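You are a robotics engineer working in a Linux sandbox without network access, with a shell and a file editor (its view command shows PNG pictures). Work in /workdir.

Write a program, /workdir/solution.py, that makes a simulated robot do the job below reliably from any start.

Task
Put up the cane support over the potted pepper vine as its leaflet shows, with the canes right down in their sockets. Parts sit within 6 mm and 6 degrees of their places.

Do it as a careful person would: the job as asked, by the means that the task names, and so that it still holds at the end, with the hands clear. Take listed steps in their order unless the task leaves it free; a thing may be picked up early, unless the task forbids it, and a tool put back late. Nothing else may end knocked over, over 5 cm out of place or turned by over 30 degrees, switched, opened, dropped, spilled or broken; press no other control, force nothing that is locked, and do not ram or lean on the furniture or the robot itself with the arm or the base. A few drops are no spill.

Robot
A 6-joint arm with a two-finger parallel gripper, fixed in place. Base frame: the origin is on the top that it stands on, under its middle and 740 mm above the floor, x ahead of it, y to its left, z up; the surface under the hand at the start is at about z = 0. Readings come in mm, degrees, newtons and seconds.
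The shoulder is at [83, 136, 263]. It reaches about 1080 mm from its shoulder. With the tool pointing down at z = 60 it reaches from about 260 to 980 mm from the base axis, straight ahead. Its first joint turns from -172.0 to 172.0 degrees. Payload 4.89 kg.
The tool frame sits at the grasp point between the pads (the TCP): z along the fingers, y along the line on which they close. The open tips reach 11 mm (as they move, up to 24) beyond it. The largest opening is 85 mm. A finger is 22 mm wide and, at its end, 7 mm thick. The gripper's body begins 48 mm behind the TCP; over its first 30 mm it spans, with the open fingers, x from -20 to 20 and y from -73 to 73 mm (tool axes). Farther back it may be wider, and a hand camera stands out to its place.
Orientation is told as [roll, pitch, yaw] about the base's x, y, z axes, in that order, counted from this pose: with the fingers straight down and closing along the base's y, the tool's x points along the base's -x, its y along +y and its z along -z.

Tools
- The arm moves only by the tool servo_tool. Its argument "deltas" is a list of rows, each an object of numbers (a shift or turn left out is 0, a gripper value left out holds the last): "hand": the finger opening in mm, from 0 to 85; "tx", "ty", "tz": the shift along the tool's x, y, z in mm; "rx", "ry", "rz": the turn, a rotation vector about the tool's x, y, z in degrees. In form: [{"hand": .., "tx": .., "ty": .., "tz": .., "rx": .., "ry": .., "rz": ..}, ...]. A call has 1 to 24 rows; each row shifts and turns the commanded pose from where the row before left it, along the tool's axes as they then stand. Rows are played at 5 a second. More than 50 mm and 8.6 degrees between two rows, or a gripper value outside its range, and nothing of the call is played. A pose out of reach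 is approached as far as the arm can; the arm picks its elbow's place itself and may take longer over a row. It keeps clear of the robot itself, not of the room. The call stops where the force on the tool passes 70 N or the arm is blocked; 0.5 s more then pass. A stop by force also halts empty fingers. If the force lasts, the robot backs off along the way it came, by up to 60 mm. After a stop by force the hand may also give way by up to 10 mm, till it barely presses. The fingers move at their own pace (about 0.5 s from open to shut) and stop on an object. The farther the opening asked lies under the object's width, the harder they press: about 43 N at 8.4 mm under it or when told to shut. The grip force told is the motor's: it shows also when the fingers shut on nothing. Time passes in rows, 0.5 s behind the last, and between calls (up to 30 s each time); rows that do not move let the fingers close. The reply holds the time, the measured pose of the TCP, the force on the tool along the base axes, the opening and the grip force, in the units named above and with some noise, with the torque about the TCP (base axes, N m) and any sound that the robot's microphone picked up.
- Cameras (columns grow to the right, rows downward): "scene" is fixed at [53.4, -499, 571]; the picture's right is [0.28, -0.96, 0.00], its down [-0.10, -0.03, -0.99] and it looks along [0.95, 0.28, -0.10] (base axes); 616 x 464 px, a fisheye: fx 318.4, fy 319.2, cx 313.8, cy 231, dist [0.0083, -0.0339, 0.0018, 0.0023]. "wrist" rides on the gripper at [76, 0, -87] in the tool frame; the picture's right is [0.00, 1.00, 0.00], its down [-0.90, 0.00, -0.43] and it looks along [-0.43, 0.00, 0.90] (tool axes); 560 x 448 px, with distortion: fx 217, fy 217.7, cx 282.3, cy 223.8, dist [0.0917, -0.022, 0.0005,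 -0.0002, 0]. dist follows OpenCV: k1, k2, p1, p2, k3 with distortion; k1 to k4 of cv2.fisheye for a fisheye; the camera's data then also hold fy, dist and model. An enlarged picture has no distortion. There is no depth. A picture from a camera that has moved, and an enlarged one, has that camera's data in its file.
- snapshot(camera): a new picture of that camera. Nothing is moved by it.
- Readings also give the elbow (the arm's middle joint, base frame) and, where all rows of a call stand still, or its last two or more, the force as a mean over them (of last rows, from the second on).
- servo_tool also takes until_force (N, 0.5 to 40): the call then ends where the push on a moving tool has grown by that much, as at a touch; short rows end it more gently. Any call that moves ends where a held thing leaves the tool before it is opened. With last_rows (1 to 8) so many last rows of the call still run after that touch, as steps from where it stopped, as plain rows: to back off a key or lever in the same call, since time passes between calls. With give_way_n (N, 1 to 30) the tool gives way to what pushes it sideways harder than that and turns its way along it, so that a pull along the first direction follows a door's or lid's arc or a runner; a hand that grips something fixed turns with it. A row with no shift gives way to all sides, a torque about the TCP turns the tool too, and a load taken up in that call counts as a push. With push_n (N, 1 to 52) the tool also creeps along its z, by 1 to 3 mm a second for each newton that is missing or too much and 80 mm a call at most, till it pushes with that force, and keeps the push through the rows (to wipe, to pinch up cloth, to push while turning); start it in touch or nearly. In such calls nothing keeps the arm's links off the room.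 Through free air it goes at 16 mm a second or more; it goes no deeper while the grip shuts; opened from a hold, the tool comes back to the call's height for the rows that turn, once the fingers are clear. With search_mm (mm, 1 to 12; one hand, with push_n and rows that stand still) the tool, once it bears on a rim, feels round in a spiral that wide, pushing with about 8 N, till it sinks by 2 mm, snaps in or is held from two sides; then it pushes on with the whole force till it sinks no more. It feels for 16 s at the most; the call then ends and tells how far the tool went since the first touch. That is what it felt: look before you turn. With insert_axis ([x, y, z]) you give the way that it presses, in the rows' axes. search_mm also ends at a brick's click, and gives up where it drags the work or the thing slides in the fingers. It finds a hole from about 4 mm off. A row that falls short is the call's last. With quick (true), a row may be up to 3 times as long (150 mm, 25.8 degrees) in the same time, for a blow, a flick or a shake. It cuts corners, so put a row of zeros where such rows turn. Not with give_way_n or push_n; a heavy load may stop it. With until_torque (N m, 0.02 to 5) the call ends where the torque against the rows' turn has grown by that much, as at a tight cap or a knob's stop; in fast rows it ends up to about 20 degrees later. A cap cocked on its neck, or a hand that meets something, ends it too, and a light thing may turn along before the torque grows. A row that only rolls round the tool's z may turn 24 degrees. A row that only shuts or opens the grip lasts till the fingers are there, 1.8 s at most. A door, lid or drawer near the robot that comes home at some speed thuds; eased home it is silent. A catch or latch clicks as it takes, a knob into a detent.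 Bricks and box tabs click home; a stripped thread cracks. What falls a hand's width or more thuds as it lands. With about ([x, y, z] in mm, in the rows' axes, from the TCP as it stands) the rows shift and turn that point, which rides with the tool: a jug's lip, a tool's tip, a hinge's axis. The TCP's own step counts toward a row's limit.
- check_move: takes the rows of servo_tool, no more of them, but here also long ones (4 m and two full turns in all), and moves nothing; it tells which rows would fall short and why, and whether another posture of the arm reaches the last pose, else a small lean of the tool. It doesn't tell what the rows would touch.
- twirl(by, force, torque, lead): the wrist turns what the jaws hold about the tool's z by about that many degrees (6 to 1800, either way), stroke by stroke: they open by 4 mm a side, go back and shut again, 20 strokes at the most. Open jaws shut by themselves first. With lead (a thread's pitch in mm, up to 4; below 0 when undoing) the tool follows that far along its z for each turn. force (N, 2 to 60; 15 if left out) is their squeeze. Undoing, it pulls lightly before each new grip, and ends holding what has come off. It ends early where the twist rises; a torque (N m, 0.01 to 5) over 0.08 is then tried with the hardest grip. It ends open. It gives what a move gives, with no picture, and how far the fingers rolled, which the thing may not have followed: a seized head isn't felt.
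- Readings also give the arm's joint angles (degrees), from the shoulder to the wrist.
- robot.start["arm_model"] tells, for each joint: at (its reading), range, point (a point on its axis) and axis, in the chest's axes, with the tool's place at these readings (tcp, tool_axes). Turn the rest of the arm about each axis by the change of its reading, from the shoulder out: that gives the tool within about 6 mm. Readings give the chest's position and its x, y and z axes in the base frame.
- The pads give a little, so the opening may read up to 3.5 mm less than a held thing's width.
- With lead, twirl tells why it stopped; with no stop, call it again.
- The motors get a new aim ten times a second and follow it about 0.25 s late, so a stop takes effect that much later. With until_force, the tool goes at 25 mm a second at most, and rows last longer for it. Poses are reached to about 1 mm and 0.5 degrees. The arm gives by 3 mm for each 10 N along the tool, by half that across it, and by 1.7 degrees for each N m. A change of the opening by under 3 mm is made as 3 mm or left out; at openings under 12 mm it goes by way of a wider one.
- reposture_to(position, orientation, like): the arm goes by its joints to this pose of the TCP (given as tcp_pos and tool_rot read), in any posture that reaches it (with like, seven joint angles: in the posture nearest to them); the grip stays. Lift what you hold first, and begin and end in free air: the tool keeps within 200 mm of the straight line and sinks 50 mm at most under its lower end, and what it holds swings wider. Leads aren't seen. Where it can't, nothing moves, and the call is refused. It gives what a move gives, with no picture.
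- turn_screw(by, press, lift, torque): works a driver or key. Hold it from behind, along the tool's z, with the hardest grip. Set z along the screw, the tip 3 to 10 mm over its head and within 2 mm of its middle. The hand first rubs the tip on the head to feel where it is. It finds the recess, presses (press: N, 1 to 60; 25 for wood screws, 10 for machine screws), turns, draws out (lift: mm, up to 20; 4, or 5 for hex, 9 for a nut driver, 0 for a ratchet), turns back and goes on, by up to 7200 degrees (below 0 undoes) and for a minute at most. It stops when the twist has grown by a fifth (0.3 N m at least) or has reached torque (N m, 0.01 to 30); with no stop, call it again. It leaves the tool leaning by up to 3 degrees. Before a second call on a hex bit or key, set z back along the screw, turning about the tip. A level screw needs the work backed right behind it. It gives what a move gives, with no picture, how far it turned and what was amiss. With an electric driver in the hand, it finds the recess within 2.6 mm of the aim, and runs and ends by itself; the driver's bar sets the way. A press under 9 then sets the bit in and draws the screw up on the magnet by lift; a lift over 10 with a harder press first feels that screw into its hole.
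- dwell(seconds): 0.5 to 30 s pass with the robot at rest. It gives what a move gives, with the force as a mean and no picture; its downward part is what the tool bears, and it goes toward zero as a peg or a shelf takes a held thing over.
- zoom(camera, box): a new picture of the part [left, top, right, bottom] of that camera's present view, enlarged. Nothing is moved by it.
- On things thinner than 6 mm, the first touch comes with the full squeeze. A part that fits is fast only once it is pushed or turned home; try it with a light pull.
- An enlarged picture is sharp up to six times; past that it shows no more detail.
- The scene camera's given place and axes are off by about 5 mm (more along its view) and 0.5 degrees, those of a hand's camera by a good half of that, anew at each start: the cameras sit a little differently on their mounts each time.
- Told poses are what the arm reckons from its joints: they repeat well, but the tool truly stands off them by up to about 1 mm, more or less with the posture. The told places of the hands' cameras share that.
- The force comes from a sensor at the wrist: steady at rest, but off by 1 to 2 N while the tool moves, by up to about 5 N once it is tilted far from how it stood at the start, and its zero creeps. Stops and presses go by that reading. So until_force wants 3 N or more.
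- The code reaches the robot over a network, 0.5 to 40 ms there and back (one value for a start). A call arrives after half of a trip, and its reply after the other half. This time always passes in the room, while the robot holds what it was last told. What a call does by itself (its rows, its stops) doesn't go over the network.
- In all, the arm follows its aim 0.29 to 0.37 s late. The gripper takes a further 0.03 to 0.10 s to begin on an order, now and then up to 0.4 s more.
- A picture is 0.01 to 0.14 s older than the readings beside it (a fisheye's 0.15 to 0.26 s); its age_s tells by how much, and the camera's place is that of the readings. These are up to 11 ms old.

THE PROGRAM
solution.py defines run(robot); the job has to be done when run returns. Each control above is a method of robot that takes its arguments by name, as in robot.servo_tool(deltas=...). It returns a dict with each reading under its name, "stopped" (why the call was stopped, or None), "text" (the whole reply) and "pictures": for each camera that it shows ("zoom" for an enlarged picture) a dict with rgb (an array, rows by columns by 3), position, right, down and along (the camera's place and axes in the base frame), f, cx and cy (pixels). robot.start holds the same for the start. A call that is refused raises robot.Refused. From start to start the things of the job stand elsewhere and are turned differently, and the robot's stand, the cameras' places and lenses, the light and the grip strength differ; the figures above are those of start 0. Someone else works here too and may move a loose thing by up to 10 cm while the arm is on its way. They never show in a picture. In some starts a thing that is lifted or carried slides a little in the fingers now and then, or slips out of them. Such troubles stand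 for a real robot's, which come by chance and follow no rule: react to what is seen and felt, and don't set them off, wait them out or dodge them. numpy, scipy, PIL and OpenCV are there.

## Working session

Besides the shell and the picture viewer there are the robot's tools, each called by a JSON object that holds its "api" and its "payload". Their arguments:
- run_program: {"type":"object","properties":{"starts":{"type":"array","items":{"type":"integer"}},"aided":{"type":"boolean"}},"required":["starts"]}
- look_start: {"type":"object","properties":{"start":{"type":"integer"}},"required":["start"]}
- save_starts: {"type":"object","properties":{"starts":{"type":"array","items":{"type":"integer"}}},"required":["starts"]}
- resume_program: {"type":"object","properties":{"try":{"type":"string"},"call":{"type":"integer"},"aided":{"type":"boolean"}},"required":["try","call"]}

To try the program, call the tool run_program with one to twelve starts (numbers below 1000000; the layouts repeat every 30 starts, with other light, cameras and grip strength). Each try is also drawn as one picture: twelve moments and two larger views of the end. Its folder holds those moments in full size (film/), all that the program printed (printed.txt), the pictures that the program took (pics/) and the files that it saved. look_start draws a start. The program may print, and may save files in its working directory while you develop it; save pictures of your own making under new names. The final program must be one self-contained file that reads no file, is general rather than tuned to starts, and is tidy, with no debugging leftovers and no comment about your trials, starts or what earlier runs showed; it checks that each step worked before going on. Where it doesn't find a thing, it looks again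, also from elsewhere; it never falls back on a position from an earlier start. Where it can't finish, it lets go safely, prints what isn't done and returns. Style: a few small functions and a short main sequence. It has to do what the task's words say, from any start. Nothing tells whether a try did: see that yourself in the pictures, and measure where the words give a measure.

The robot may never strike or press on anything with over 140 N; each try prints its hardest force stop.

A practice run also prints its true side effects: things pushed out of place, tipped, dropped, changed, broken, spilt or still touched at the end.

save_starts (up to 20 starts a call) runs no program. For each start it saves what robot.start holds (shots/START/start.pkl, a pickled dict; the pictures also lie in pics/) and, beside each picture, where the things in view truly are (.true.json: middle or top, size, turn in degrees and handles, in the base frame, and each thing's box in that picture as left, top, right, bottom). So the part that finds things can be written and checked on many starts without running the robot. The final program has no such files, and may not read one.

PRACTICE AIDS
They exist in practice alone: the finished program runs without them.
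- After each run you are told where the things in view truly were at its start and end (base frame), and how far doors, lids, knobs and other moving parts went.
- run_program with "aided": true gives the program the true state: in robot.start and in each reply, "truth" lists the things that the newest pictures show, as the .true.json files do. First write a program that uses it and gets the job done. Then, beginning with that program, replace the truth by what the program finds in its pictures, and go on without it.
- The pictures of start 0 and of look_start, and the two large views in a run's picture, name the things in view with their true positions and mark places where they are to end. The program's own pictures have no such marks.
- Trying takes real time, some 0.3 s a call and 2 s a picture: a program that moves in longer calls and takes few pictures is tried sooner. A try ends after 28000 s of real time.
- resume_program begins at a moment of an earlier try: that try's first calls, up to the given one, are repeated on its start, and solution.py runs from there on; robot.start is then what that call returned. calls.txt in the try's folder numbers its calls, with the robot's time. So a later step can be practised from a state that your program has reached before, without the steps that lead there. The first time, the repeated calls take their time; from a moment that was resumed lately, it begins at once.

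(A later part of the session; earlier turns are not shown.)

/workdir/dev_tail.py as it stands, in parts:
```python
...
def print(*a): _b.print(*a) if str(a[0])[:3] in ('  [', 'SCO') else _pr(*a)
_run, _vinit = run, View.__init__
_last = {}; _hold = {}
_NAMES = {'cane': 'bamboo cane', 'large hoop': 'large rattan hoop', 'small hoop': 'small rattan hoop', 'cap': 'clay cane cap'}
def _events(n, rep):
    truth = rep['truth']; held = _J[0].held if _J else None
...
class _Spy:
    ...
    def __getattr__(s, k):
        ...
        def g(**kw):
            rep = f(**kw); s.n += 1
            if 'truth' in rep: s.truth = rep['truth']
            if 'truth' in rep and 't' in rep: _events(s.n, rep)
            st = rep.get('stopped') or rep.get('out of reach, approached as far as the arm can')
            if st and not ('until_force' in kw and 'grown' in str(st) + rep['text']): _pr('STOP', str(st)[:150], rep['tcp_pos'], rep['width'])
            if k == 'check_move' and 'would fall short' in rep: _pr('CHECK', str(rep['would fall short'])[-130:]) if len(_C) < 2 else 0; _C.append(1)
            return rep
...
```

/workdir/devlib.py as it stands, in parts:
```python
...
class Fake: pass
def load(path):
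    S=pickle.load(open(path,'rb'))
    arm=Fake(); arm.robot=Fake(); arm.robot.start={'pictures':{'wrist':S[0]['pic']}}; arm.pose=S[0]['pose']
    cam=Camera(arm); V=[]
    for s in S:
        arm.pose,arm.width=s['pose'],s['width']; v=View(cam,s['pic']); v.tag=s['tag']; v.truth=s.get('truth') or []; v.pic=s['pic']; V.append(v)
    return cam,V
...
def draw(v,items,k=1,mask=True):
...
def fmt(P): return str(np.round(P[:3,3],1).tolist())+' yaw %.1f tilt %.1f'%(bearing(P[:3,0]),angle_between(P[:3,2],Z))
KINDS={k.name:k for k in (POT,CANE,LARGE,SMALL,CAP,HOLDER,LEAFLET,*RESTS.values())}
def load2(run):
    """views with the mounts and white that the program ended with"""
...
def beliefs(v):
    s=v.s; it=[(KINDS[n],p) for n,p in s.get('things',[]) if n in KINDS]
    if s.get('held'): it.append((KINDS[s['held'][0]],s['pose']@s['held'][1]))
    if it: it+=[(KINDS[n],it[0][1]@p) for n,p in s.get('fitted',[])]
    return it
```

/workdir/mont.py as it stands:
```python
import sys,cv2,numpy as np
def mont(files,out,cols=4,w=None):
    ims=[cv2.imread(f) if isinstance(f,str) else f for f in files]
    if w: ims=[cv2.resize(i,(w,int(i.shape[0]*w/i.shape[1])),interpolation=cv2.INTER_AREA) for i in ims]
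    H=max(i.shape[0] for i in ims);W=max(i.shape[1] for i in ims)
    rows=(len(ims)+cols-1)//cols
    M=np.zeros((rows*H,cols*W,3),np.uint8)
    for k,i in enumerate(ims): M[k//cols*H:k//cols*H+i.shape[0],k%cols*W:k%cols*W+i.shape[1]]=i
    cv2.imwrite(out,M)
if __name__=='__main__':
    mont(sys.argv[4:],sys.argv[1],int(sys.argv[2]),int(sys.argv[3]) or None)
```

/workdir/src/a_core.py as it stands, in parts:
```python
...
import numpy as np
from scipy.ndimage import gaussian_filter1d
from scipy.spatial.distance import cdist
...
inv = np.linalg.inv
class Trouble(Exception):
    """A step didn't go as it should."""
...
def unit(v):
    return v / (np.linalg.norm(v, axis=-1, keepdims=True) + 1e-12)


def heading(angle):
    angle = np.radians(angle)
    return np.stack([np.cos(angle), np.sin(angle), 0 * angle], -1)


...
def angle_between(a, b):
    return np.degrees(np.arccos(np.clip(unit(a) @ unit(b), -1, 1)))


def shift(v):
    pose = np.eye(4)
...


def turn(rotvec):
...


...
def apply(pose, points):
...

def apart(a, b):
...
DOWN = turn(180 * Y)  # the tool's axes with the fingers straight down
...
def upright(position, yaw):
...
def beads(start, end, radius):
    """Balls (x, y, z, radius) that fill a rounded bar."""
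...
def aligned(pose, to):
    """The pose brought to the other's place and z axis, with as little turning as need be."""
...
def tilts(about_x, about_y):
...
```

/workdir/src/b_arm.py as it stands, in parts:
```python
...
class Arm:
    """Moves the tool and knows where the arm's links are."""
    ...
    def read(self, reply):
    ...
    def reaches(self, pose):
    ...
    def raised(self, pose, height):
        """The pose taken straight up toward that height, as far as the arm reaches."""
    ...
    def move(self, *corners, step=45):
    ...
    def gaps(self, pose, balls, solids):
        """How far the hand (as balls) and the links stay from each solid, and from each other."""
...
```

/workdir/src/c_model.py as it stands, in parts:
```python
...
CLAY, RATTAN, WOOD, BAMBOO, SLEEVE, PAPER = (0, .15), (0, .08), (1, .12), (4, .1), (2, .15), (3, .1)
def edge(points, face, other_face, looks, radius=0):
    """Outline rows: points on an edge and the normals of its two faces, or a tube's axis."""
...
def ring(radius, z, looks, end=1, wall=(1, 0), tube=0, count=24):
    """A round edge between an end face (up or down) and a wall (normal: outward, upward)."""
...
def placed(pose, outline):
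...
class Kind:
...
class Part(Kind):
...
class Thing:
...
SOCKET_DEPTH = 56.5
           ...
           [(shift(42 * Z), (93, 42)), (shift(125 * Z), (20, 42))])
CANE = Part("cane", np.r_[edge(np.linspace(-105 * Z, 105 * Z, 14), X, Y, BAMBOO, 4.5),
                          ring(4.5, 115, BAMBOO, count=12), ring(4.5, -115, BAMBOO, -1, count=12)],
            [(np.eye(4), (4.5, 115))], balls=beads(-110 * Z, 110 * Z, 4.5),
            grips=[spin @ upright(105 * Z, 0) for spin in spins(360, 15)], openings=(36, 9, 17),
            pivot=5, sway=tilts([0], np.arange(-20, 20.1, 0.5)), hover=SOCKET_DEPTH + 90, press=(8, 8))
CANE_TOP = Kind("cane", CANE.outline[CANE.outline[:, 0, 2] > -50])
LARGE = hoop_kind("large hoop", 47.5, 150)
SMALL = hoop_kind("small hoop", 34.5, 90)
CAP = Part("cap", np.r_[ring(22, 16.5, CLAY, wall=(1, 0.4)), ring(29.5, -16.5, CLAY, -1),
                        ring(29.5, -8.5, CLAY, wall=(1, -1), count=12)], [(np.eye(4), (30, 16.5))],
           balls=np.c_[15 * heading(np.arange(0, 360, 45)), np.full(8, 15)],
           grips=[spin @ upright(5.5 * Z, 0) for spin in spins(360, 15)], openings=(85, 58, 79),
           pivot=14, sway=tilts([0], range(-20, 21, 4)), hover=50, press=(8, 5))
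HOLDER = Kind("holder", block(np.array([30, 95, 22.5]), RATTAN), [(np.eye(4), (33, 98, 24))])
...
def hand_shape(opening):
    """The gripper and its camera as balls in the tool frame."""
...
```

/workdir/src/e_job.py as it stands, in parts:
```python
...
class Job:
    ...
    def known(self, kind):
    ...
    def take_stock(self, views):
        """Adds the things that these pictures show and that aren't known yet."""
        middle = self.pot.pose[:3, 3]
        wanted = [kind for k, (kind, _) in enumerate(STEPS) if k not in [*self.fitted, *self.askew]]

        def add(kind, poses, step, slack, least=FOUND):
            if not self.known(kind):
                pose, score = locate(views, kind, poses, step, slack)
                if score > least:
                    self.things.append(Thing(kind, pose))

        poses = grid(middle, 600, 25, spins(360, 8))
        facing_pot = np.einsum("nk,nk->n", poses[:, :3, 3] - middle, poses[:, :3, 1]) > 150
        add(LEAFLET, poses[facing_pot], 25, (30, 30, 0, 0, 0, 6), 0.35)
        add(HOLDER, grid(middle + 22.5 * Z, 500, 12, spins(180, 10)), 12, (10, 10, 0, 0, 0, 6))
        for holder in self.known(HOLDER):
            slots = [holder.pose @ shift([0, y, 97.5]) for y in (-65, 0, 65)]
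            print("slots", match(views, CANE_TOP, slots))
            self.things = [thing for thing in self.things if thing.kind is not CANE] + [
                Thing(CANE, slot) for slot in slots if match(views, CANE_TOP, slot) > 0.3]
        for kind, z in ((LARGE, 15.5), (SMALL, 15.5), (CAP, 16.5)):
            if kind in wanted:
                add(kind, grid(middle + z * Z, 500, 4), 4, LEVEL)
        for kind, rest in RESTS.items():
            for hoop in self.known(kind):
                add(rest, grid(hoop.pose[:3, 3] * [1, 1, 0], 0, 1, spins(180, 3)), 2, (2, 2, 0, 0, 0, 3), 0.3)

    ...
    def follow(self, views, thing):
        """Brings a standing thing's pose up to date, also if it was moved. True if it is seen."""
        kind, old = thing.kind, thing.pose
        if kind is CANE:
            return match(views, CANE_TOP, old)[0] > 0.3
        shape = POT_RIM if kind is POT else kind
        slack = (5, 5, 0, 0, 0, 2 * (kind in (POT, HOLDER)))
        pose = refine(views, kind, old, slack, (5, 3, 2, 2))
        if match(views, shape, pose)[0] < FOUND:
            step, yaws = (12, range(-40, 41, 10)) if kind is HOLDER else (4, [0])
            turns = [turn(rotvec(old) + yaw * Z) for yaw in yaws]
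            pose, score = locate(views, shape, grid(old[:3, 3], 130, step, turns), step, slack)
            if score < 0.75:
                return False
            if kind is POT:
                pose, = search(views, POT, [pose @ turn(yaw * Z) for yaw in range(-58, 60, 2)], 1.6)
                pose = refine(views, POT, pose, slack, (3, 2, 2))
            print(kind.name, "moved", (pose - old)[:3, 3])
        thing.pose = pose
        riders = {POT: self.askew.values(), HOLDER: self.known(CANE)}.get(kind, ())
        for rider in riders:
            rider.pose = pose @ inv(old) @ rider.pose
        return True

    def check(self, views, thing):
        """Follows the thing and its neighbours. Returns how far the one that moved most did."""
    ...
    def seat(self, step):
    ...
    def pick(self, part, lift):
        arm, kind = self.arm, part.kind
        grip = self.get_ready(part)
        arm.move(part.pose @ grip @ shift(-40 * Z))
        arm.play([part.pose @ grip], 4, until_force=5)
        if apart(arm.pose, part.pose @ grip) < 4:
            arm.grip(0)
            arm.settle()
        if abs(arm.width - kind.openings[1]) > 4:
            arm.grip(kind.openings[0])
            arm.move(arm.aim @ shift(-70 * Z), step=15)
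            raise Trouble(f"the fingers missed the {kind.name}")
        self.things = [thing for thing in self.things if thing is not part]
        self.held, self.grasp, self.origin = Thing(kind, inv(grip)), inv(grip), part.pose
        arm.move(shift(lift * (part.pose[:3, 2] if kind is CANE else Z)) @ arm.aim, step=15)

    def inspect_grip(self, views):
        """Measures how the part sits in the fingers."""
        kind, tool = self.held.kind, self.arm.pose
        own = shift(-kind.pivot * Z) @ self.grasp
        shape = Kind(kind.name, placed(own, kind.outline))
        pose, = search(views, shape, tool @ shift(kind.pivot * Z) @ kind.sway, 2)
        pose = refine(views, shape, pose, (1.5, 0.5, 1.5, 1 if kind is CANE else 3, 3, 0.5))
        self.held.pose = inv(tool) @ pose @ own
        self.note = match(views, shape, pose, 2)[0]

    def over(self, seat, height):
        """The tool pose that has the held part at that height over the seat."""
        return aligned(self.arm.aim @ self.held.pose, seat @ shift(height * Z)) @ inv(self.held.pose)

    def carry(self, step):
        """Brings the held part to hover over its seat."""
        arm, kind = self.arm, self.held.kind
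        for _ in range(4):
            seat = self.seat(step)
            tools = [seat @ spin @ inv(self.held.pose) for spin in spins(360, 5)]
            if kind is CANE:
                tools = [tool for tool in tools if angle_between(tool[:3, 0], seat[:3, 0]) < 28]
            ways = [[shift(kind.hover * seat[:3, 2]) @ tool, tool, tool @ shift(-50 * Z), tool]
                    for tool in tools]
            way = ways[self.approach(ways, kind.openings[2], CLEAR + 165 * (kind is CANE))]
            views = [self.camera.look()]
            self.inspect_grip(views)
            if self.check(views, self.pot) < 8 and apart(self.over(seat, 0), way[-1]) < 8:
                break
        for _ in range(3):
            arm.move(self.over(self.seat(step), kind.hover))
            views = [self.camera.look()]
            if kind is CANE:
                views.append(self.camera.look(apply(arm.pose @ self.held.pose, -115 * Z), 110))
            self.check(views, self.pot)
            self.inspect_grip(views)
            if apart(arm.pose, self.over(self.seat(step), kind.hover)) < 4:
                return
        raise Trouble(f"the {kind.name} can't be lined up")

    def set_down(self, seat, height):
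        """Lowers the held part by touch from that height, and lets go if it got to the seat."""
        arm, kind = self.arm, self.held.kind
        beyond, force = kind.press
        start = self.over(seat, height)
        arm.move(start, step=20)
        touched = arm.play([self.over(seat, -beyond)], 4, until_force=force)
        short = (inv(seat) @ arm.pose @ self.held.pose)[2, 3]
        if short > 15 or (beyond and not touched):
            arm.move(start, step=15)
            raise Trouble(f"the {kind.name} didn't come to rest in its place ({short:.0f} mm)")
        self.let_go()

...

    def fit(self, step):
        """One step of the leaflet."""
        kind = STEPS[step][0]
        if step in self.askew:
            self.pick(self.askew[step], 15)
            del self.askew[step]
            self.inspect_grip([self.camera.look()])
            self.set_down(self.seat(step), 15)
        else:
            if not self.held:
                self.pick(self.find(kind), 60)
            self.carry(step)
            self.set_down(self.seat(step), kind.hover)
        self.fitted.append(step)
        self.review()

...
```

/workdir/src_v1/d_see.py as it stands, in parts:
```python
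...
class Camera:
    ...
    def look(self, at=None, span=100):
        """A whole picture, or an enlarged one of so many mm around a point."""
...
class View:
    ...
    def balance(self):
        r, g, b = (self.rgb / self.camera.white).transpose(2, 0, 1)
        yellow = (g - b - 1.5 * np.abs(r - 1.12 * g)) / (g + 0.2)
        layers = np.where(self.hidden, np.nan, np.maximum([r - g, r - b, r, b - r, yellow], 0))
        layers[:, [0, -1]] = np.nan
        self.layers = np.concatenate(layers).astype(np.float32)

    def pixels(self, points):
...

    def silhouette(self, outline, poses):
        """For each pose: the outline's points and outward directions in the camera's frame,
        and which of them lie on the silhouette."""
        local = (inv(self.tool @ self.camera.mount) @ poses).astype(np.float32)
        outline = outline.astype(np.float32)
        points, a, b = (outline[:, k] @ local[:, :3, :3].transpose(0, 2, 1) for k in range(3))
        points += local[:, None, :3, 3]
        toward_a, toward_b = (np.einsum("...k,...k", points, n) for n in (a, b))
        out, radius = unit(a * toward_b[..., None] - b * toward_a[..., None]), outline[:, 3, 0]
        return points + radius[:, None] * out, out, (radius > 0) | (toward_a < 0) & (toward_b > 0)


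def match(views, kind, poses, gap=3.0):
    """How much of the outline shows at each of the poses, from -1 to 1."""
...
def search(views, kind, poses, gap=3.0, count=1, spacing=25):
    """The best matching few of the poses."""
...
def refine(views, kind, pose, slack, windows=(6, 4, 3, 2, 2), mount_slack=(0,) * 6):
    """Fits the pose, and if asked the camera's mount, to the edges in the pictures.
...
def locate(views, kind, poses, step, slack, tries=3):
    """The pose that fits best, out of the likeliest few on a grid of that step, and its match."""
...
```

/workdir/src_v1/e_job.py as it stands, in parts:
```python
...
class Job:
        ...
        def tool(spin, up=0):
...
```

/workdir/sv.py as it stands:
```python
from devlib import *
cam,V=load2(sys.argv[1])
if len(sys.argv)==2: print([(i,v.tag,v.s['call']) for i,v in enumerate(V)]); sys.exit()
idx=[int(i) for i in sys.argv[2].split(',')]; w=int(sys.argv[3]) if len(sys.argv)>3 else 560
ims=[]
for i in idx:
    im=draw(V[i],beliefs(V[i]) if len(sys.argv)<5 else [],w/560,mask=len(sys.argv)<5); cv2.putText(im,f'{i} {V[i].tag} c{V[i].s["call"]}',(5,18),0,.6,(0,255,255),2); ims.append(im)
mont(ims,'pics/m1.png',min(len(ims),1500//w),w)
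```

```bash
cd /workdir && sed -i "s/'grown' in str(st) + rep\['text'\]/'as much as was asked' in str(st)/" dev_tail.py && python3 sv.py 035 | cut -c1-900; cat > t6.py <<'E'
from devlib import *
cam,V=load2(sys.argv[1]); ims=[]
for i in map(int,sys.argv[2].split(',')):
    v=V[i]; H=v.hidden.shape[0]
    g=v.s['grasp']; im=draw(v,[(CANE,v.tool@g)],1,False)
    L=np.clip(np.nan_to_num(v.layers[4*H:5*H])*600,0,255).astype(np.uint8); L=cv2.cvtColor(L,cv2.COLOR_GRAY2BGR)
    if v.f<300: im,L=[cv2.resize(x[90:330,240:330],(168,448)) for x in (im,L)]
    else: im,L=[cv2.resize(x[:,196:364],(168,448)) for x in (im,L)]
    ims+=[im,L]
cv2.imwrite('pics/m1.png',np.hstack(ims))
E
python3 t6.py 035 10,11,12,13
```

```text
[(0, 'start', 0), (1, 'look_round', 4), (2, 'look_round', 8), (3, 'look_round', 12), (4, 'look_round', 16), (5, 'look_round', 20), (6, 'look_round', 24), (7, 'look_round', 28), (8, 'get_ready', 33), (9, 'get_ready', 36), (10, 'carry', 45), (11, 'carry', 48), (12, 'carry', 50), (13, 'carry', 59), (14, 'carry', 62), (15, 'carry', 64), (16, 'carry', 73), (17, 'carry', 76), (18, 'carry', 78), (19, 'carry', 87), (20, 'carry', 90), (21, 'carry', 92), (22, 'look_round', 103), (23, 'look_round', 108), (24, 'get_ready', 113), (25, 'get_ready', 116), (26, 'carry', 126), (27, 'carry', 129), (28, 'carry', 131), (29, 'look_round', 142), (30, 'look_round', 147), (31, 'get_ready', 152), (32, 'get_ready', 155), (33, 'carry', 164), (34, 'carry', 167), (35, 'carry', 169), (36, 'look_round', 180), (37, 'look_round', 185), (38, 'get_ready', 190), (39, 'get_ready', 193), (40, 'fit', 200), (41, 'look_round', 
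```

View /workdir/pics/m1.png

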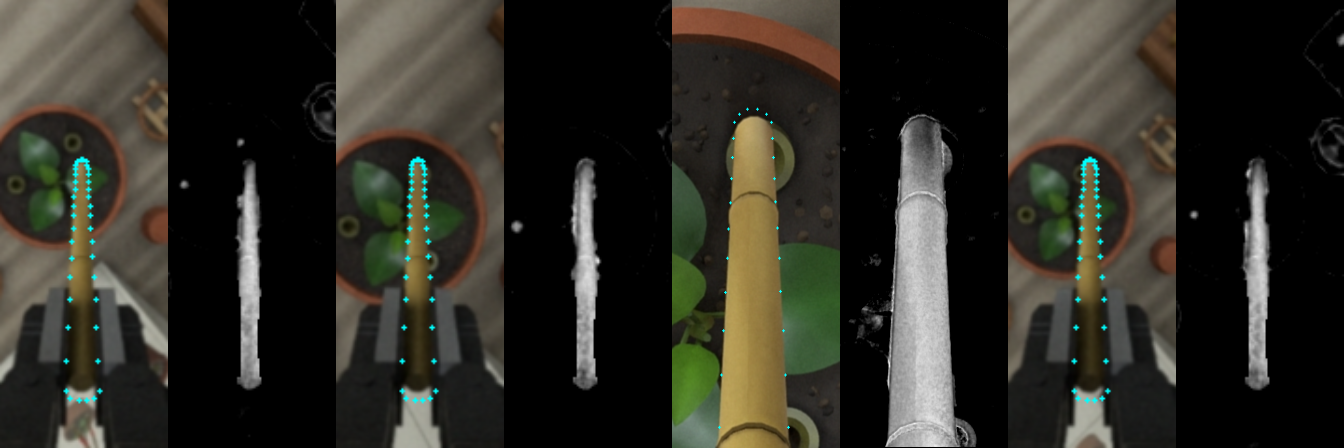

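```bash
cd /workdir && cat > t7.py <<'E'
from devlib import *
np.set_printoptions(precision=2,suppress=True,linewidth=170)
runs=['023','024','026']+['027_start%d'%k for k in (151,156,159,174,176,179)]+['035']
D=[]
for r in runs:
    cam,V=load2(r); cols=[]
    for i,v in enumerate(V):
        if v.s.get('held') and v.s['held'][0]=='cane' and v.tag in('place','carry'):
            c=min((apply(inv(v.tool),t['centre']) for t in v.truth if 'bamboo' in t['name']),key=lambda p:np.linalg.norm(p-[0,0,105]),default=None)
            if c is None or np.linalg.norm(c-[0,0,105])>15: continue
            D.append((r,i,v,c))
            if v.f>300:
                px=v.pixels(apply(inv(cam.mount),[[c[0],c[1],z] for z in (150,185,205,212)])).astype(int)
                if px[:,1].max()<440: cols.append([v.rgb[y,x]/cam.white for x,y in px])
    if cols:
        cols=np.array(cols)[:3]; print(r,'white',cam.white,' | '.join(' '.join('%.1f/%.2f/%.2f'%(g,r_/g,b/g) for r_,g,b in c[[0,3]]) for c in cols))
def tipshape(looks):
    return Kind('tip',np.concatenate([np.r_[edge(np.linspace(-112*Z,-95*Z,3),X,Y,l,4.5),ring(4.5,-115,l,-1,count=24)] for l in looks]))
grasp=inv(upright(105*Z,0)); own=shift(-5*Z)@grasp
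for name,looks in (('yellow',[BAMBOO]),('warm',[WOOD]),('both',[BAMBOO,WOOD]),('three',[BAMBOO,WOOD,SLEEVE])):
    sh=tipshape(looks); sh.outline=placed(own,sh.outline); E=[]
    for r,i,v,c in D:
        P=v.tool@shift(5*Z)@np.array(tilts([0],np.arange(-20,20.1,.5)))
        s=match([v],sh,P,2); k=s.argmax(); tip=apply(inv(v.tool)@P[k]@own,-115*Z)
        far=np.abs(np.arange(len(s))-k)>3
        E.append((tip[0]-c[0],s[k],s[far].max(),v.f>300,v.tool[2,3]>430))
    E=np.array(E)
    for nm,m in (('high',E[:,4]>0),('hover',(E[:,4]==0)&(E[:,3]==0)),('zoom',E[:,3]>0)):
        e=E[m]; print(name,nm,len(e),'bad',(abs(e[:,0])>6).sum(),'err med %.1f'%np.median(e[:,0]),'score',np.percentile(e[:,1],[0,20,50]),'margin',np.percentile(e[:,1]-e[:,2],[0,20,50]))
    print([(D[k][0][-3:],D[k][1],round(E[k,0])) for k in np.where(abs(E[:,0])>6)[0]][:14])
E
python3 t7.py
```

```text
023 white [124.27 108.28  91.19] 1.4/1.07/0.63 1.2/1.09/0.63 | 1.3/1.06/0.64 1.1/1.09/0.62
024 white [129.6  113.96  97.38] 1.2/1.09/0.60 1.0/1.13/0.68 | 0.9/1.12/0.62 0.8/1.15/0.73 | 1.0/1.12/0.63 0.8/1.16/0.67
026 white [107.37  92.6   74.19] 1.4/1.11/0.60 1.3/1.14/0.67 | 0.9/1.14/0.59 0.9/1.16/0.68 | 1.0/1.08/0.71 1.0/1.10/0.75
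027_start151 white [139.99 124.94 103.86] 1.2/1.07/0.62 1.2/1.08/0.70 | 0.7/1.15/0.60 0.8/1.17/0.68 | 0.8/1.12/0.64 0.9/1.13/0.73
027_start156 white [105.26  94.34  79.66] 0.8/1.14/0.63 1.0/1.12/0.77 | 0.7/1.16/0.58 0.9/1.14/0.71 | 1.1/1.12/0.63 1.2/1.11/0.72
027_start159 white [104.46  89.54  69.72] 1.2/1.10/0.60 1.1/1.07/0.71 | 1.3/1.10/0.62 1.1/1.14/0.74 | 1.2/1.11/0.62 0.9/1.14/0.68
027_start174 white [107.87 100.21  86.2 ] 1.2/1.11/0.61 1.3/1.08/0.69 | 1.4/1.09/0.64 1.1/1.13/0.67 | 0.8/1.14/0.56 1.0/1.12/0.68
027_start176 white [111.86 111.57 105.15] 1.4/1.05/0.63 1.3/1.06/0.69 | 1.1/1.08/0.62 1.0/1.12/0.69 | 0.9/1.09/0.62 0.9/1.11/0.70
027_start179 white [113.28 101.76  83.16] 1.4/1.07/0.64 1.2/1.08/0.69 | 1.1/1.12/0.62 1.0/1.15/0.71 | 0.8/1.12/0.69 0.9/1.14/0.72
035 white [109.51 101.61  87.37] 1.3/1.10/0.62 1.6/1.06/0.76 | 1.1/1.15/0.63 1.4/1.05/0.76 | 1.2/1.10/0.63 1.5/1.05/0.75
yellow high 31 bad 17 err med -9.5 score [0.84 0.93 0.96] margin [0.   0.03 0.06]
yellow hover 38 bad 16 err med -1.1 score [0.83 0.92 0.98] margin [0.   0.04 0.08]
yellow zoom 38 bad 2 err med -1.5 score [0.81 0.91 1.  ] margin [0.01 0.08 0.17]
[('023', 20, 7), ('024', 16, -12), ('024', 17, 11), ('024', 18, 11), ('024', 25, 9), ('024', 27, -17), ('026', 11, 16), ('026', 22, -11), ('026', 23, -17), ('151', 17, -10), ('151', 23, -11), ('151', 24, 8), ('151', 26, 18), ('156', 17, -13)]
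warm high 31 bad 0 err med -3.2 score [0.98 1.   1.  ] margin [0.   0.06 0.09]
warm hover 38 bad 1 err med -3.2 score [0.9 1.  1. ] margin [0.01 0.09 0.12]
warm zoom 38 bad 2 err med -2.0 score [0.92 1.   1.  ] margin [0.   0.05 0.11]
[('156', 33, -22), ('035', 20, -6), ('035', 21, -21)]
both high 31 bad 13 err med -4.9 score [0.86 0.92 0.95] margin [0.01 0.04 0.06]
both hover 38 bad 9 err med -3.0 score [0.83 0.91 0.97] margin [0.   0.04 0.1 ]
both zoom 38 bad 1 err med -1.5 score [0.84 0.92 1.  ] margin [0.01 0.11 0.17]
[('024', 16, -16), ('024', 25, -13), ('026', 22, -11), ('026', 23, -17), ('151', 24, 10), ('151', 26, -9), ('156', 17, -12), ('156', 25, -18), ('156', 26, -18), ('159', 10, -11), ('159', 16, -13), ('159', 17, 6), ('159', 24, -17), ('174', 22, -7)]
three high 31 bad 7 err med -3.0 score [0.66 0.85 0.9 ] margin [0.01 0.04 0.11]
three hover 38 bad 2 err med -2.6 score [0.69 0.88 0.97] margin [0.   0.07 0.14]
three zoom 38 bad 1 err med -1.4 score [0.8  0.94 1.  ] margin [0.   0.12 0.2 ]
[('026', 22, -16), ('151', 23, -13), ('159', 24, -7), ('179', 22, -21), ('035', 13, -20), ('035', 16, -19), ('035', 17, -19), ('035', 19, -19), ('035', 20, -19), ('035', 21, -21)]
```

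```bash
cd /workdir && python3 - <<'E'
from devlib import *
cam,V=load2('035')
idx=[i for i,v in enumerate(V) if v.tag=='look_round' and v.f>300 and i>20]; print(idx)
ims=[draw(V[i],beliefs(V[i]),1,False)[40:420,120:440] for i in (36,37,idx[-2],idx[-1])]
cv2.imwrite('pics/m1.png',np.hstack(ims))
# why no room at the cap
s=V[idx[-1]].s
R=Fake(); R.start=pickle.load(open('shots/24/start.pkl','rb')); job=Job.__new__(Job); job.arm=Arm(R); job.askew={}; job.fitted=[0,1,2,3,4]
job.things=[Thing(KINDS[n],p) for n,p in s['things']]; job.pot=job.things[0]
np.set_printoptions(precision=0,suppress=True,linewidth=200)
print([(t.kind.name,fmt(t.pose)) for t in job.things])
part=job.known(CAP)[0]
for g in CAP.grips[::4]:
    p=part.pose@g; print(job.arm.reaches(p),job.gaps([job.arm.raised(p,340),p],hand_shape(85),part))
E
```

```text
[22, 23, 29, 30, 36, 37, 41, 42, 47, 48, 53, 54]
[('pot', '[336.4, -481.8, 0.0] yaw 109.5 tilt 0.0'), ('leaflet', '[579.3, -736.0, 0.0] yaw -89.4 tilt 0.0'), ('holder', '[355.4, -223.1, 22.5] yaw 89.1 tilt 0.0'), ('cap', '[503.7, -424.5, 16.5] yaw 0.0 tilt 0.0'), ('large rest', '[352.5, -689.3, 0.0] yaw 62.8 tilt 0.0'), ('small rest', '[388.3, -311.4, 0.0] yaw 89.5 tilt 0.0')]
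True [ 12.  11. 127.  19.  49.   8.  99. 101. 255. 212.  74.  93.  -6.  19.   9.  28.  18.  65.]
True [ 12.  11. 127.  30.  49.  40.  93. 124. 241. 201.  66.  94.  -6.  19.   9.  54.  18.  65.]
False [ 12.  11. 127.   7.  49.  -8.  92. 134. 258. 215. 108. 130.  -6.  19.   9.  48.  18.  65.]
True [ 12.  11. 127.  40.  49.   8.  56. 101. 255. 212.  74.  93.  -6.  19.   9.  66.  18.  65.]
True [ 12.  11. 127.  37.  49.  43.  93. 124. 281. 240.  66.  94.  -6.  19.   9.  71.  18.  65.]
True [ 12.  11. 127.   7.  49.  30.  92. 100. 258. 215.  95. 104.  -6.  19.   9.  48.  18.  65.]
```

View /workdir/pics/m1.png

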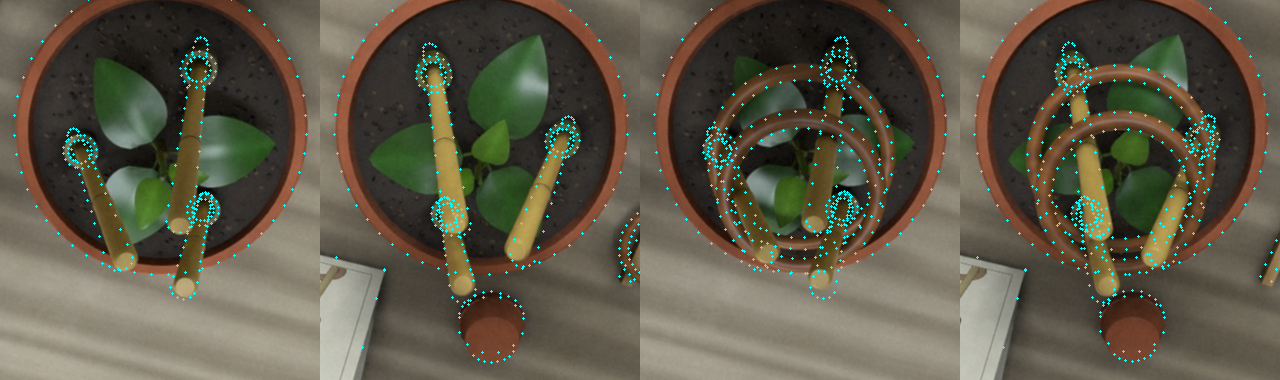

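```bash
cd /workdir && python3 - <<'E'
s=open('t7.py').read()
s=s[:s.index('def tipshape')].replace("    if cols:\n","    if 0:\n")
s+='''
own=shift(-5*Z)@inv(upright(105*Z,0))
def shape(looks,n):
    out=heading(np.r_[np.linspace(-20,20,n),np.linspace(160,200,n)])
    return Kind('c',placed(own,np.concatenate([np.r_[edge(np.linspace(-105*Z,45*Z,6),X,Y,l,4.5),edge(4.5*out-115*Z,-Z,out,l)] for l in looks])))
for name,sh,gap in (('warm.12',shape([(1,.12)],9),2.5),('warm.25',shape([(1,.25)],9),2.5),('warm.35',shape([(1,.35)],9),3),('warm.25+red',shape([(1,.25),(2,.4)],9),2.5),('warm.25+yel',shape([(1,.25),(4,.2)],9),2.5)):
    E=[]
    for r,i,v,c in D:
        P=v.tool@shift(5*Z)@np.array(tilts([0],np.arange(-20,20.1,.5)))
        vs=[v] if v.f<300 else [v]
        s=match(vs,sh,P,gap); k=s.argmax(); p=refine(vs,sh,P[k],(.5,.5,0,1,3,0),(4,3,2,2)); tip=apply(inv(v.tool)@p@own,-115*Z)
        far=np.abs(np.arange(len(s))-k)>3
        E.append((tip[0]-c[0],s[k],s[far].max(),v.f>300,v.tool[2,3]>430,v.tool[2,3]<330))
    E=np.array(E)
    for nm,m in (('high',E[:,4]>0),('hover',(E[:,4]==0)&(E[:,3]==0)),('zoom',E[:,3]>0)):
        e=E[m&(E[:,5]==0)]; print(name,nm,len(e),'bad',(abs(e[:,0])>5).sum(),'err',np.percentile(e[:,0],[10,50,90]),'score',np.percentile(e[:,1],[0,20,50]),'margin',np.percentile(e[:,1]-e[:,2],[0,20,50]))
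    print([(D[k][0][-3:],D[k][1],round(E[k,0])) for k in np.where((abs(E[:,0])>5)&(E[:,5]==0))[0]][:14])
'''
open('t7.py','w').write(s)
E
python3 t7.py
```

```text
warm.12 high 31 bad 1 err [-3.03 -1.73 -0.37] score [0.94 0.99 1.  ] margin [0.01 0.04 0.13]
warm.12 hover 36 bad 2 err [-3.18 -1.26  2.04] score [0.92 0.97 1.  ] margin [0.   0.02 0.07]
warm.12 zoom 36 bad 3 err [-1.63 -0.7  -0.24] score [0.98 1.   1.  ] margin [0.   0.02 0.06]
[('026', 12, -21), ('176', 12, -22), ('035', 17, 10), ('035', 19, 12), ('035', 20, 8), ('035', 21, -19)]
warm.25 high 31 bad 2 err [-3.73 -1.3  -0.17] score [0.67 0.88 0.94] margin [0.02 0.16 0.22]
warm.25 hover 36 bad 4 err [-3.09 -1.34  5.34] score [0.7  0.79 0.9 ] margin [0.   0.04 0.14]
warm.25 zoom 36 bad 1 err [-1.32 -0.65  0.12] score [0.88 0.96 1.  ] margin [0.02 0.12 0.22]
[('159', 10, -5), ('179', 17, 42), ('035', 14, 13), ('035', 17, 10), ('035', 19, 12), ('035', 20, 8), ('035', 21, 7)]
warm.35 high 31 bad 2 err [-3.75 -1.27 -0.16] score [0.52 0.8  0.85] margin [0.01 0.07 0.18]
warm.35 hover 36 bad 12 err [-2.09 -0.36 40.21] score [0.6  0.73 0.82] margin [0.   0.02 0.08]
warm.35 zoom 36 bad 3 err [-1.36 -0.63  0.92] score [0.78 0.86 0.96] margin [0.02 0.13 0.24]
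[('024', 17, 38), ('024', 25, 37), ('151', 24, 37), ('151', 26, 45), ('156', 18, 33), ('156', 20, 48), ('156', 26, 43), ('159', 25, -6), ('179', 17, 42), ('035', 13, 14), ('035', 14, 13), ('035', 17, 10), ('035', 18, 9), ('035', 19, 12)]
warm.25+red high 31 bad 0 err [-1.12 -0.15  1.  ] score [0.49 0.72 0.84] margin [0.06 0.14 0.25]
warm.25+red hover 36 bad 2 err [-1.34 -0.61  1.47] score [0.66 0.77 0.89] margin [0.02 0.1  0.16]
warm.25+red zoom 36 bad 1 err [-1.33 -0.8  -0.24] score [0.84 0.92 0.97] margin [0.01 0.13 0.2 ]
[('179', 17, 6), ('035', 20, 8), ('035', 21, -19)]
warm.25+yel high 31 bad 5 err [-5.36 -2.35 -0.22] score [0.64 0.79 0.85] margin [0.02 0.09 0.18]
warm.25+yel hover 36 bad 7 err [-3.55  0.22  7.62] score [0.7  0.79 0.86] margin [0.01 0.05 0.11]
warm.25+yel zoom 36 bad 2 err [-1.15 -0.47  1.17] score [0.76 0.88 0.97] margin [0.   0.2  0.27]
[('024', 17, 8), ('024', 25, 7), ('026', 22, -11), ('151', 24, 7), ('151', 26, -5), ('156', 26, 12), ('156', 33, 10), ('159', 10, -5), ('159', 24, -6), ('174', 22, -5), ('035', 17, 10), ('035', 19, -13), ('035', 20, 8), ('035', 21, 13)]
```

```bash
cd /workdir && python3 - <<'E'
s=open('t7.py').read()
s=s[:s.index("own=shift(-5*Z)@inv")]
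s+='''
from scipy.ndimage import median_filter
own=shift(-5*Z)@inv(upright(105*Z,0))
A=np.arange(-20,20.1,.25); SW=np.array(tilts([0],A))
def tipfit(v,n,thr):
    ends=(inv(v.camera.mount)@shift(5*Z)@SW@own@[-4.5,0,-115,1])[:,:3]
    px=v.pixels(ends).astype(np.float32)
    c=cv2.remap(v.rgb/v.camera.white,px[None],None,cv2.INTER_LINEAR,borderValue=(np.nan,)*3)[0]
    c=median_filter(c,(3,1))
    jump=np.nan_to_num(np.linalg.norm(c[n:]-c[:-n],axis=1)/np.linalg.norm(c[:-n],axis=1))
    first=np.argmax(jump>thr)
    g=np.nan_to_num(np.linalg.norm(np.diff(c,axis=0),axis=1))
    seg=g[first:first+n+3]**2; k=first+.5+seg@np.arange(len(seg))/seg.sum()
    return np.interp(k,np.arange(len(A)),A),jump[:max(first-n,1)].max(),jump[first:first+n+2].max()
print(apply(own,[-4.5,0,-115]))
for n,thr in ((4,.25),(4,.2),(6,.25),(6,.3)):
    E=[]
    for r,i,v,c in D:
        a,pre,j=tipfit(v,n,thr); tip=apply(shift(5*Z)@turn(a*Y)@own,-115*Z)
        E.append((tip[0]-c[0],pre,j,v.f>300,v.tool[2,3]>430,v.tool[2,3]<330))
    E=np.array(E)
    for nm,m in (('high',E[:,4]>0),('hover',(E[:,4]==0)&(E[:,3]==0)),('zoom',E[:,3]>0)):
        e=E[m&(E[:,5]==0)]; print(n,thr,nm,len(e),'bad',(abs(e[:,0])>5).sum(),'err',np.percentile(e[:,0],[10,50,90]),'before',np.percentile(e[:,1],[50,90,100]),'jump',np.percentile(e[:,2],[0,10,50]))
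    print([(D[k][0][-3:],D[k][1],round(E[k,0])) for k in np.where((abs(E[:,0])>5)&(E[:,5]==0))[0]][:14])
'''
open('t8.py','w').write(s)
E
python3 t8.py
```

```text
[  4.5   0.  215. ]
4 0.25 high 31 bad 0 err [-0.79  0.02  1.16] before [0.08 0.15 0.21] jump [0.39 0.46 0.56]
4 0.25 hover 36 bad 3 err [-0.89 -0.1   3.94] before [0.09 0.14 0.23] jump [0.3  0.4  0.64]
4 0.25 zoom 36 bad 0 err [-1.4  -0.47  2.57] before [0.1  0.17 0.25] jump [0.44 0.56 0.84]
[('151', 18, 5), ('174', 17, 5), ('179', 17, 6)]
4 0.2 high 31 bad 0 err [-0.84  0.01  0.86] before [0.08 0.12 0.19] jump [0.39 0.46 0.55]
4 0.2 hover 36 bad 1 err [-0.94 -0.16  1.43] before [0.09 0.13 0.19] jump [0.3  0.35 0.55]
4 0.2 zoom 36 bad 2 err [-1.55 -0.52  1.55] before [0.1  0.16 0.17] jump [0.25 0.47 0.83]
[('156', 21, -6), ('179', 17, 6), ('035', 15, -17)]
6 0.25 high 31 bad 0 err [-0.83  0.    0.87] before [0.1  0.18 0.21] jump [0.48 0.54 0.62]
6 0.25 hover 36 bad 1 err [-0.9  -0.15  1.73] before [0.1  0.14 0.18] jump [0.32 0.41 0.7 ]
6 0.25 zoom 36 bad 2 err [-1.56 -0.5   2.55] before [0.1  0.18 0.2 ] jump [0.31 0.64 0.87]
[('156', 21, -7), ('179', 17, 6), ('035', 15, -17)]
6 0.3 high 31 bad 0 err [-0.8   0.02  1.13] before [0.1  0.18 0.21] jump [0.48 0.54 0.62]
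6 0.3 hover 36 bad 1 err [-0.87 -0.08  3.  ] before [0.11 0.14 0.26] jump [0.37 0.45 0.73]
6 0.3 zoom 36 bad 1 err [-1.5  -0.5   2.55] before [0.11 0.18 0.2 ] jump [0.31 0.64 0.88]
[('179', 17, 6), ('035', 15, -17)]
```

```bash
cd /workdir && python3 - <<'E'
s=open('t8.py').read()
s=s[:s.index("for n,thr in")]+'''
ims=[]
for r,i,v,c in D:
    if (r[-3:],i) in (('179',17),('179',18),('156',21),('035',15),('151',18),('151',19),('174',17),('174',18)):
        a,_,_=tipfit(v,5,.25); P=v.tool@shift(5*Z)@turn(a*Y)@own
        im=draw(v,[(CANE,P)],1,False)
        im=cv2.resize(im[120:240,260:305],(168,448),interpolation=cv2.INTER_CUBIC) if v.f<300 else cv2.resize(im[:,196:364],(168,448))
        cv2.putText(im,f'{r[-3:]}/{i} {a:.1f}',(2,15),0,.5,(0,255,255),1); ims.append(im)
cv2.imwrite('pics/m1.png',np.hstack(ims))
'''
exec(s)
E
```

```text
[  4.5   0.  215. ]
```

View /workdir/pics/m1.png

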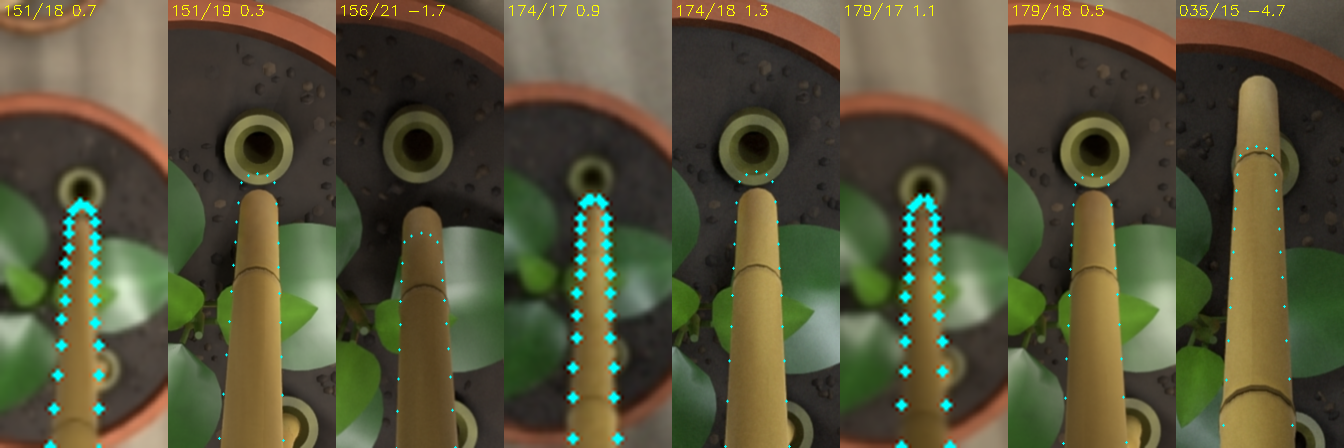

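```bash
cd /workdir && python3 - <<'E'
s=open('t7.py').read()
exec(s[:s.index("own=shift(-5*Z)@inv")])
from scipy.ndimage import median_filter
own=shift(-5*Z)@inv(upright(105*Z,0))
A=np.arange(-20,20.1,.125); SW=np.array(tilts([0],A))
def prof(v):
    ends=(inv(v.camera.mount)@shift(5*Z)@SW@own@[-4.5,0,-115,1])[:,:3]
    c=cv2.remap(v.rgb/v.camera.white,v.pixels(ends).astype(np.float32)[None],None,cv2.INTER_LINEAR,borderMode=cv2.BORDER_REPLICATE)[0]
    return median_filter(np.nan_to_num(c),(9,1),mode='nearest')
n=10
out={'rgb':[], 'hue':[], 'hue2':[]}
for r,i,v,c in D:
    if v.tool[2,3]<330: continue
    p=prof(v); k0=np.interp(np.degrees(c[0]/215),A,np.arange(len(A))).astype(int)
    for nm,f in (('rgb',None),('hue',unit(p)),('hue2',p/(np.linalg.norm(p,axis=1,keepdims=True)+.4))):
        j=np.linalg.norm(p[n:]-p[:-n],axis=1)/np.linalg.norm(p[:-n],axis=1) if f is None else np.linalg.norm(f[n:]-f[:-n],axis=1)
        out[nm].append((j[:k0-n-16].max(), j[k0-n-12:k0+6].max(), v.f>300))
for nm,e in out.items():
    e=np.array(e)
    for z in (0,1): print(nm,z,'before',np.percentile(e[e[:,2]==z,0],[50,90,100]),'tip',np.percentile(e[e[:,2]==z,1],[0,3,10,50]))
E
```

```text
rgb 0 before [0.09 0.13 0.19] tip [0.36 0.38 0.51 0.59]
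rgb 1 before [0.07 0.11 0.18] tip [0.44 0.61 0.65 0.85]
hue 0 before [0.03 0.04 0.05] tip [0.06 0.07 0.09 0.13]
hue 1 before [0.02 0.04 0.05] tip [0.14 0.14 0.16 0.24]
hue2 0 before [0.03 0.04 0.04] tip [0.08 0.12 0.14 0.21]
hue2 1 before [0.02 0.04 0.04] tip [0.18 0.2  0.23 0.34]
```

```bash
cd /workdir && python3 - <<'E'
s=open('src/a_core.py').read()
s=s.replace("from scipy.ndimage import gaussian_filter1d","from scipy.ndimage import gaussian_filter1d, median_filter")
open('src/a_core.py','w').write(s)

s=open('src/c_model.py').read()
old=s[s.index('CANE = Part('):s.index('LARGE = hoop_kind')]
new='''CANE = Part("cane", edge(np.linspace(-105 * Z, 45 * Z, 10), X, Y, WOOD, 4.5), [(np.eye(4), (4.5, 115))],
            balls=beads(-110 * Z, 110 * Z, 4.5),
            grips=[spin @ upright(105 * Z, 0) for spin in spins(360, 15)], openings=(36, 9, 17),
            pivot=5, sway=tilts([0], np.arange(-20, 20, 0.125)), hover=SOCKET_DEPTH + 125, press=(8, 8))
CANE_TOP = Kind("cane", edge(np.linspace(-45 * Z, 105 * Z, 12), X, Y, BAMBOO, 4.5))
'''
s=s.replace(old,new)
s=s.replace('''           grips=[spin @ upright(5.5 * Z, 0) for spin in spins(360, 15)], openings=(85, 58, 79),
           pivot=14,''','''           grips=[spin @ shift(-12.7 * Z) @ turn(lean * Y) @ upright([-0.3 * lean, 0, 18.3], 0)
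                  for spin in spins(360, 15) for lean in (0, -20, 20)],
           openings=(85, 58, 79), pivot=14,''')
open('src/c_model.py','w').write(s)

s=open('src/d_see.py').read()
s=s.replace('''        yellow = (g - b - 1.5 * np.abs(r - 1.12 * g)) / (g + 0.2)''','''        yellow = (g - b - 2 * np.maximum(np.abs(r - 1.11 * g) - 0.05 * g, 0)) / (g + 0.2)''')
s=s.replace('''    def silhouette(self''','''    def first_edge(self, points, reach=10):
        """At which of a row of points (in the tool frame) the colour first changes for good."""
        uv = self.pixels(apply(inv(self.camera.mount), points)).astype(np.float32)
        colour = cv2.remap(self.rgb / self.camera.white, uv[None], None, cv2.INTER_LINEAR,
                           borderMode=cv2.BORDER_REPLICATE)[0]
        colour = median_filter(np.nan_to_num(colour), (reach - 1, 1), mode="nearest")
        jump = np.linalg.norm(colour[reach:] - colour[:-reach], axis=1)
        jumps = np.flatnonzero(jump > 0.27 * np.linalg.norm(colour[:-reach], axis=1))
        if not len(jumps):
            raise Trouble("the cane's tip isn't to be seen")
        change = (np.diff(colour[jumps[0]:][:reach + 6], axis=0) ** 2).sum(1)
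        return jumps[0] + round(np.average(np.arange(len(change)) + 0.5, weights=change))

    def silhouette(self''')
open('src/d_see.py','w').write(s)

s=open('src/e_job.py').read()
old=s[s.index('    def inspect_grip('):s.index('    def over(')]
new='''    def inspect_grip(self, view):
        """Measures how the part sits in the fingers."""
        kind, tool = self.held.kind, self.arm.pose
        own, poses = shift(-kind.pivot * Z) @ self.grasp, shift(kind.pivot * Z) @ kind.sway
        shape = Kind(kind.name, placed(own, kind.outline))
        if kind is CANE:
            tips = poses @ own @ [-4.5, 0, -115, 1]
            pose, slack = tool @ poses[view.first_edge(tips[:, :3])], (0, 0.5, 0, 1, 0, 0)
        else:
            pose, slack = search([view], shape, tool @ poses, 2)[0], (1.5, 0.5, 1.5, 3, 3, 0.5)
        pose = refine([view], shape, pose, slack)
        self.held.pose = inv(tool) @ pose @ own
        self.note = match([view], shape, pose, 2)[0]

'''
s=s.replace(old,new)
old=s[s.index('            views = [self.camera.look()]\n            self.inspect_grip(views)'):s.index('        raise Trouble(f"the {kind.name} can\'t be lined up")')]
new='''            view = self.camera.look()
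            if self.check([view], self.pot) < 8:
                self.inspect_grip(view)
                if apart(self.over(seat, 0), way[-1]) < 15:
                    break
        for _ in range(3):
            arm.move(self.over(self.seat(step), kind.hover))
            view = self.camera.look(apply(self.pot.pose, 80 * Z) if kind is CANE else None, 240)
            self.check([view], self.pot)
            self.inspect_grip(view)
            if apart(arm.pose, self.over(self.seat(step), kind.hover)) < 4:
                return
'''
s=s.replace(old,new)
s=s.replace("self.inspect_grip([self.camera.look()])","self.inspect_grip(self.camera.look())")
s=s.replace('''        self.held, self.grasp, self.origin = Thing(kind, inv(grip)), inv(grip), part.pose
''','''        self.grasp = aligned(DOWN, inv(grip))
        self.held, self.origin = Thing(kind, self.grasp), part.pose
''')
s=s.replace('''            arm.move(start, step=15)
            raise''','''            if kind is CANE and short > 45:  # on the socket's rim, which tells how far it has slid
                self.grasp = self.grasp @ shift((SOCKET_DEPTH - short) * Z)
            arm.move(start, step=15)
            raise''')
old=s[s.index('            if kind is CANE:\n                shape, leans'):s.index('    def fit(')]
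new='''            if kind is CANE:
                pose, score = seat, match(views, CANE_TOP, seat)[0] + 0.15
            else:
                poses = [seat @ shift(z * Z) @ lean for z in range(0, 60, 3)
                         for lean in tilts(*[range(-24, 25, 6)] * 2)]
                pose, score = locate(views, kind, poses, 3, (4, 4, 4, 4, 4, 0))
            self.seen.append((step, pose, score))
            if score < 0.45:
                print(f"The {kind.name} is no longer on the pot.")
            elif apart(pose, seat) < 4.5 and angle_between(pose[:3, 2], seat[:3, 2]) < 4.5:
                self.fitted.append(step)
            else:
                self.askew[step] = Thing(kind, pose)

'''
s=s.replace(old,new)
s=s.replace('''            print("slots", match(views, CANE_TOP, slots))
''','''            if np.abs(match(views, CANE_TOP, slots) - 0.35).min() < 0.25: print("slots", match(views, CANE_TOP, slots))
''')
open('src/e_job.py','w').write(s)
E
sh mk.sh
```

```text
(no output)
```

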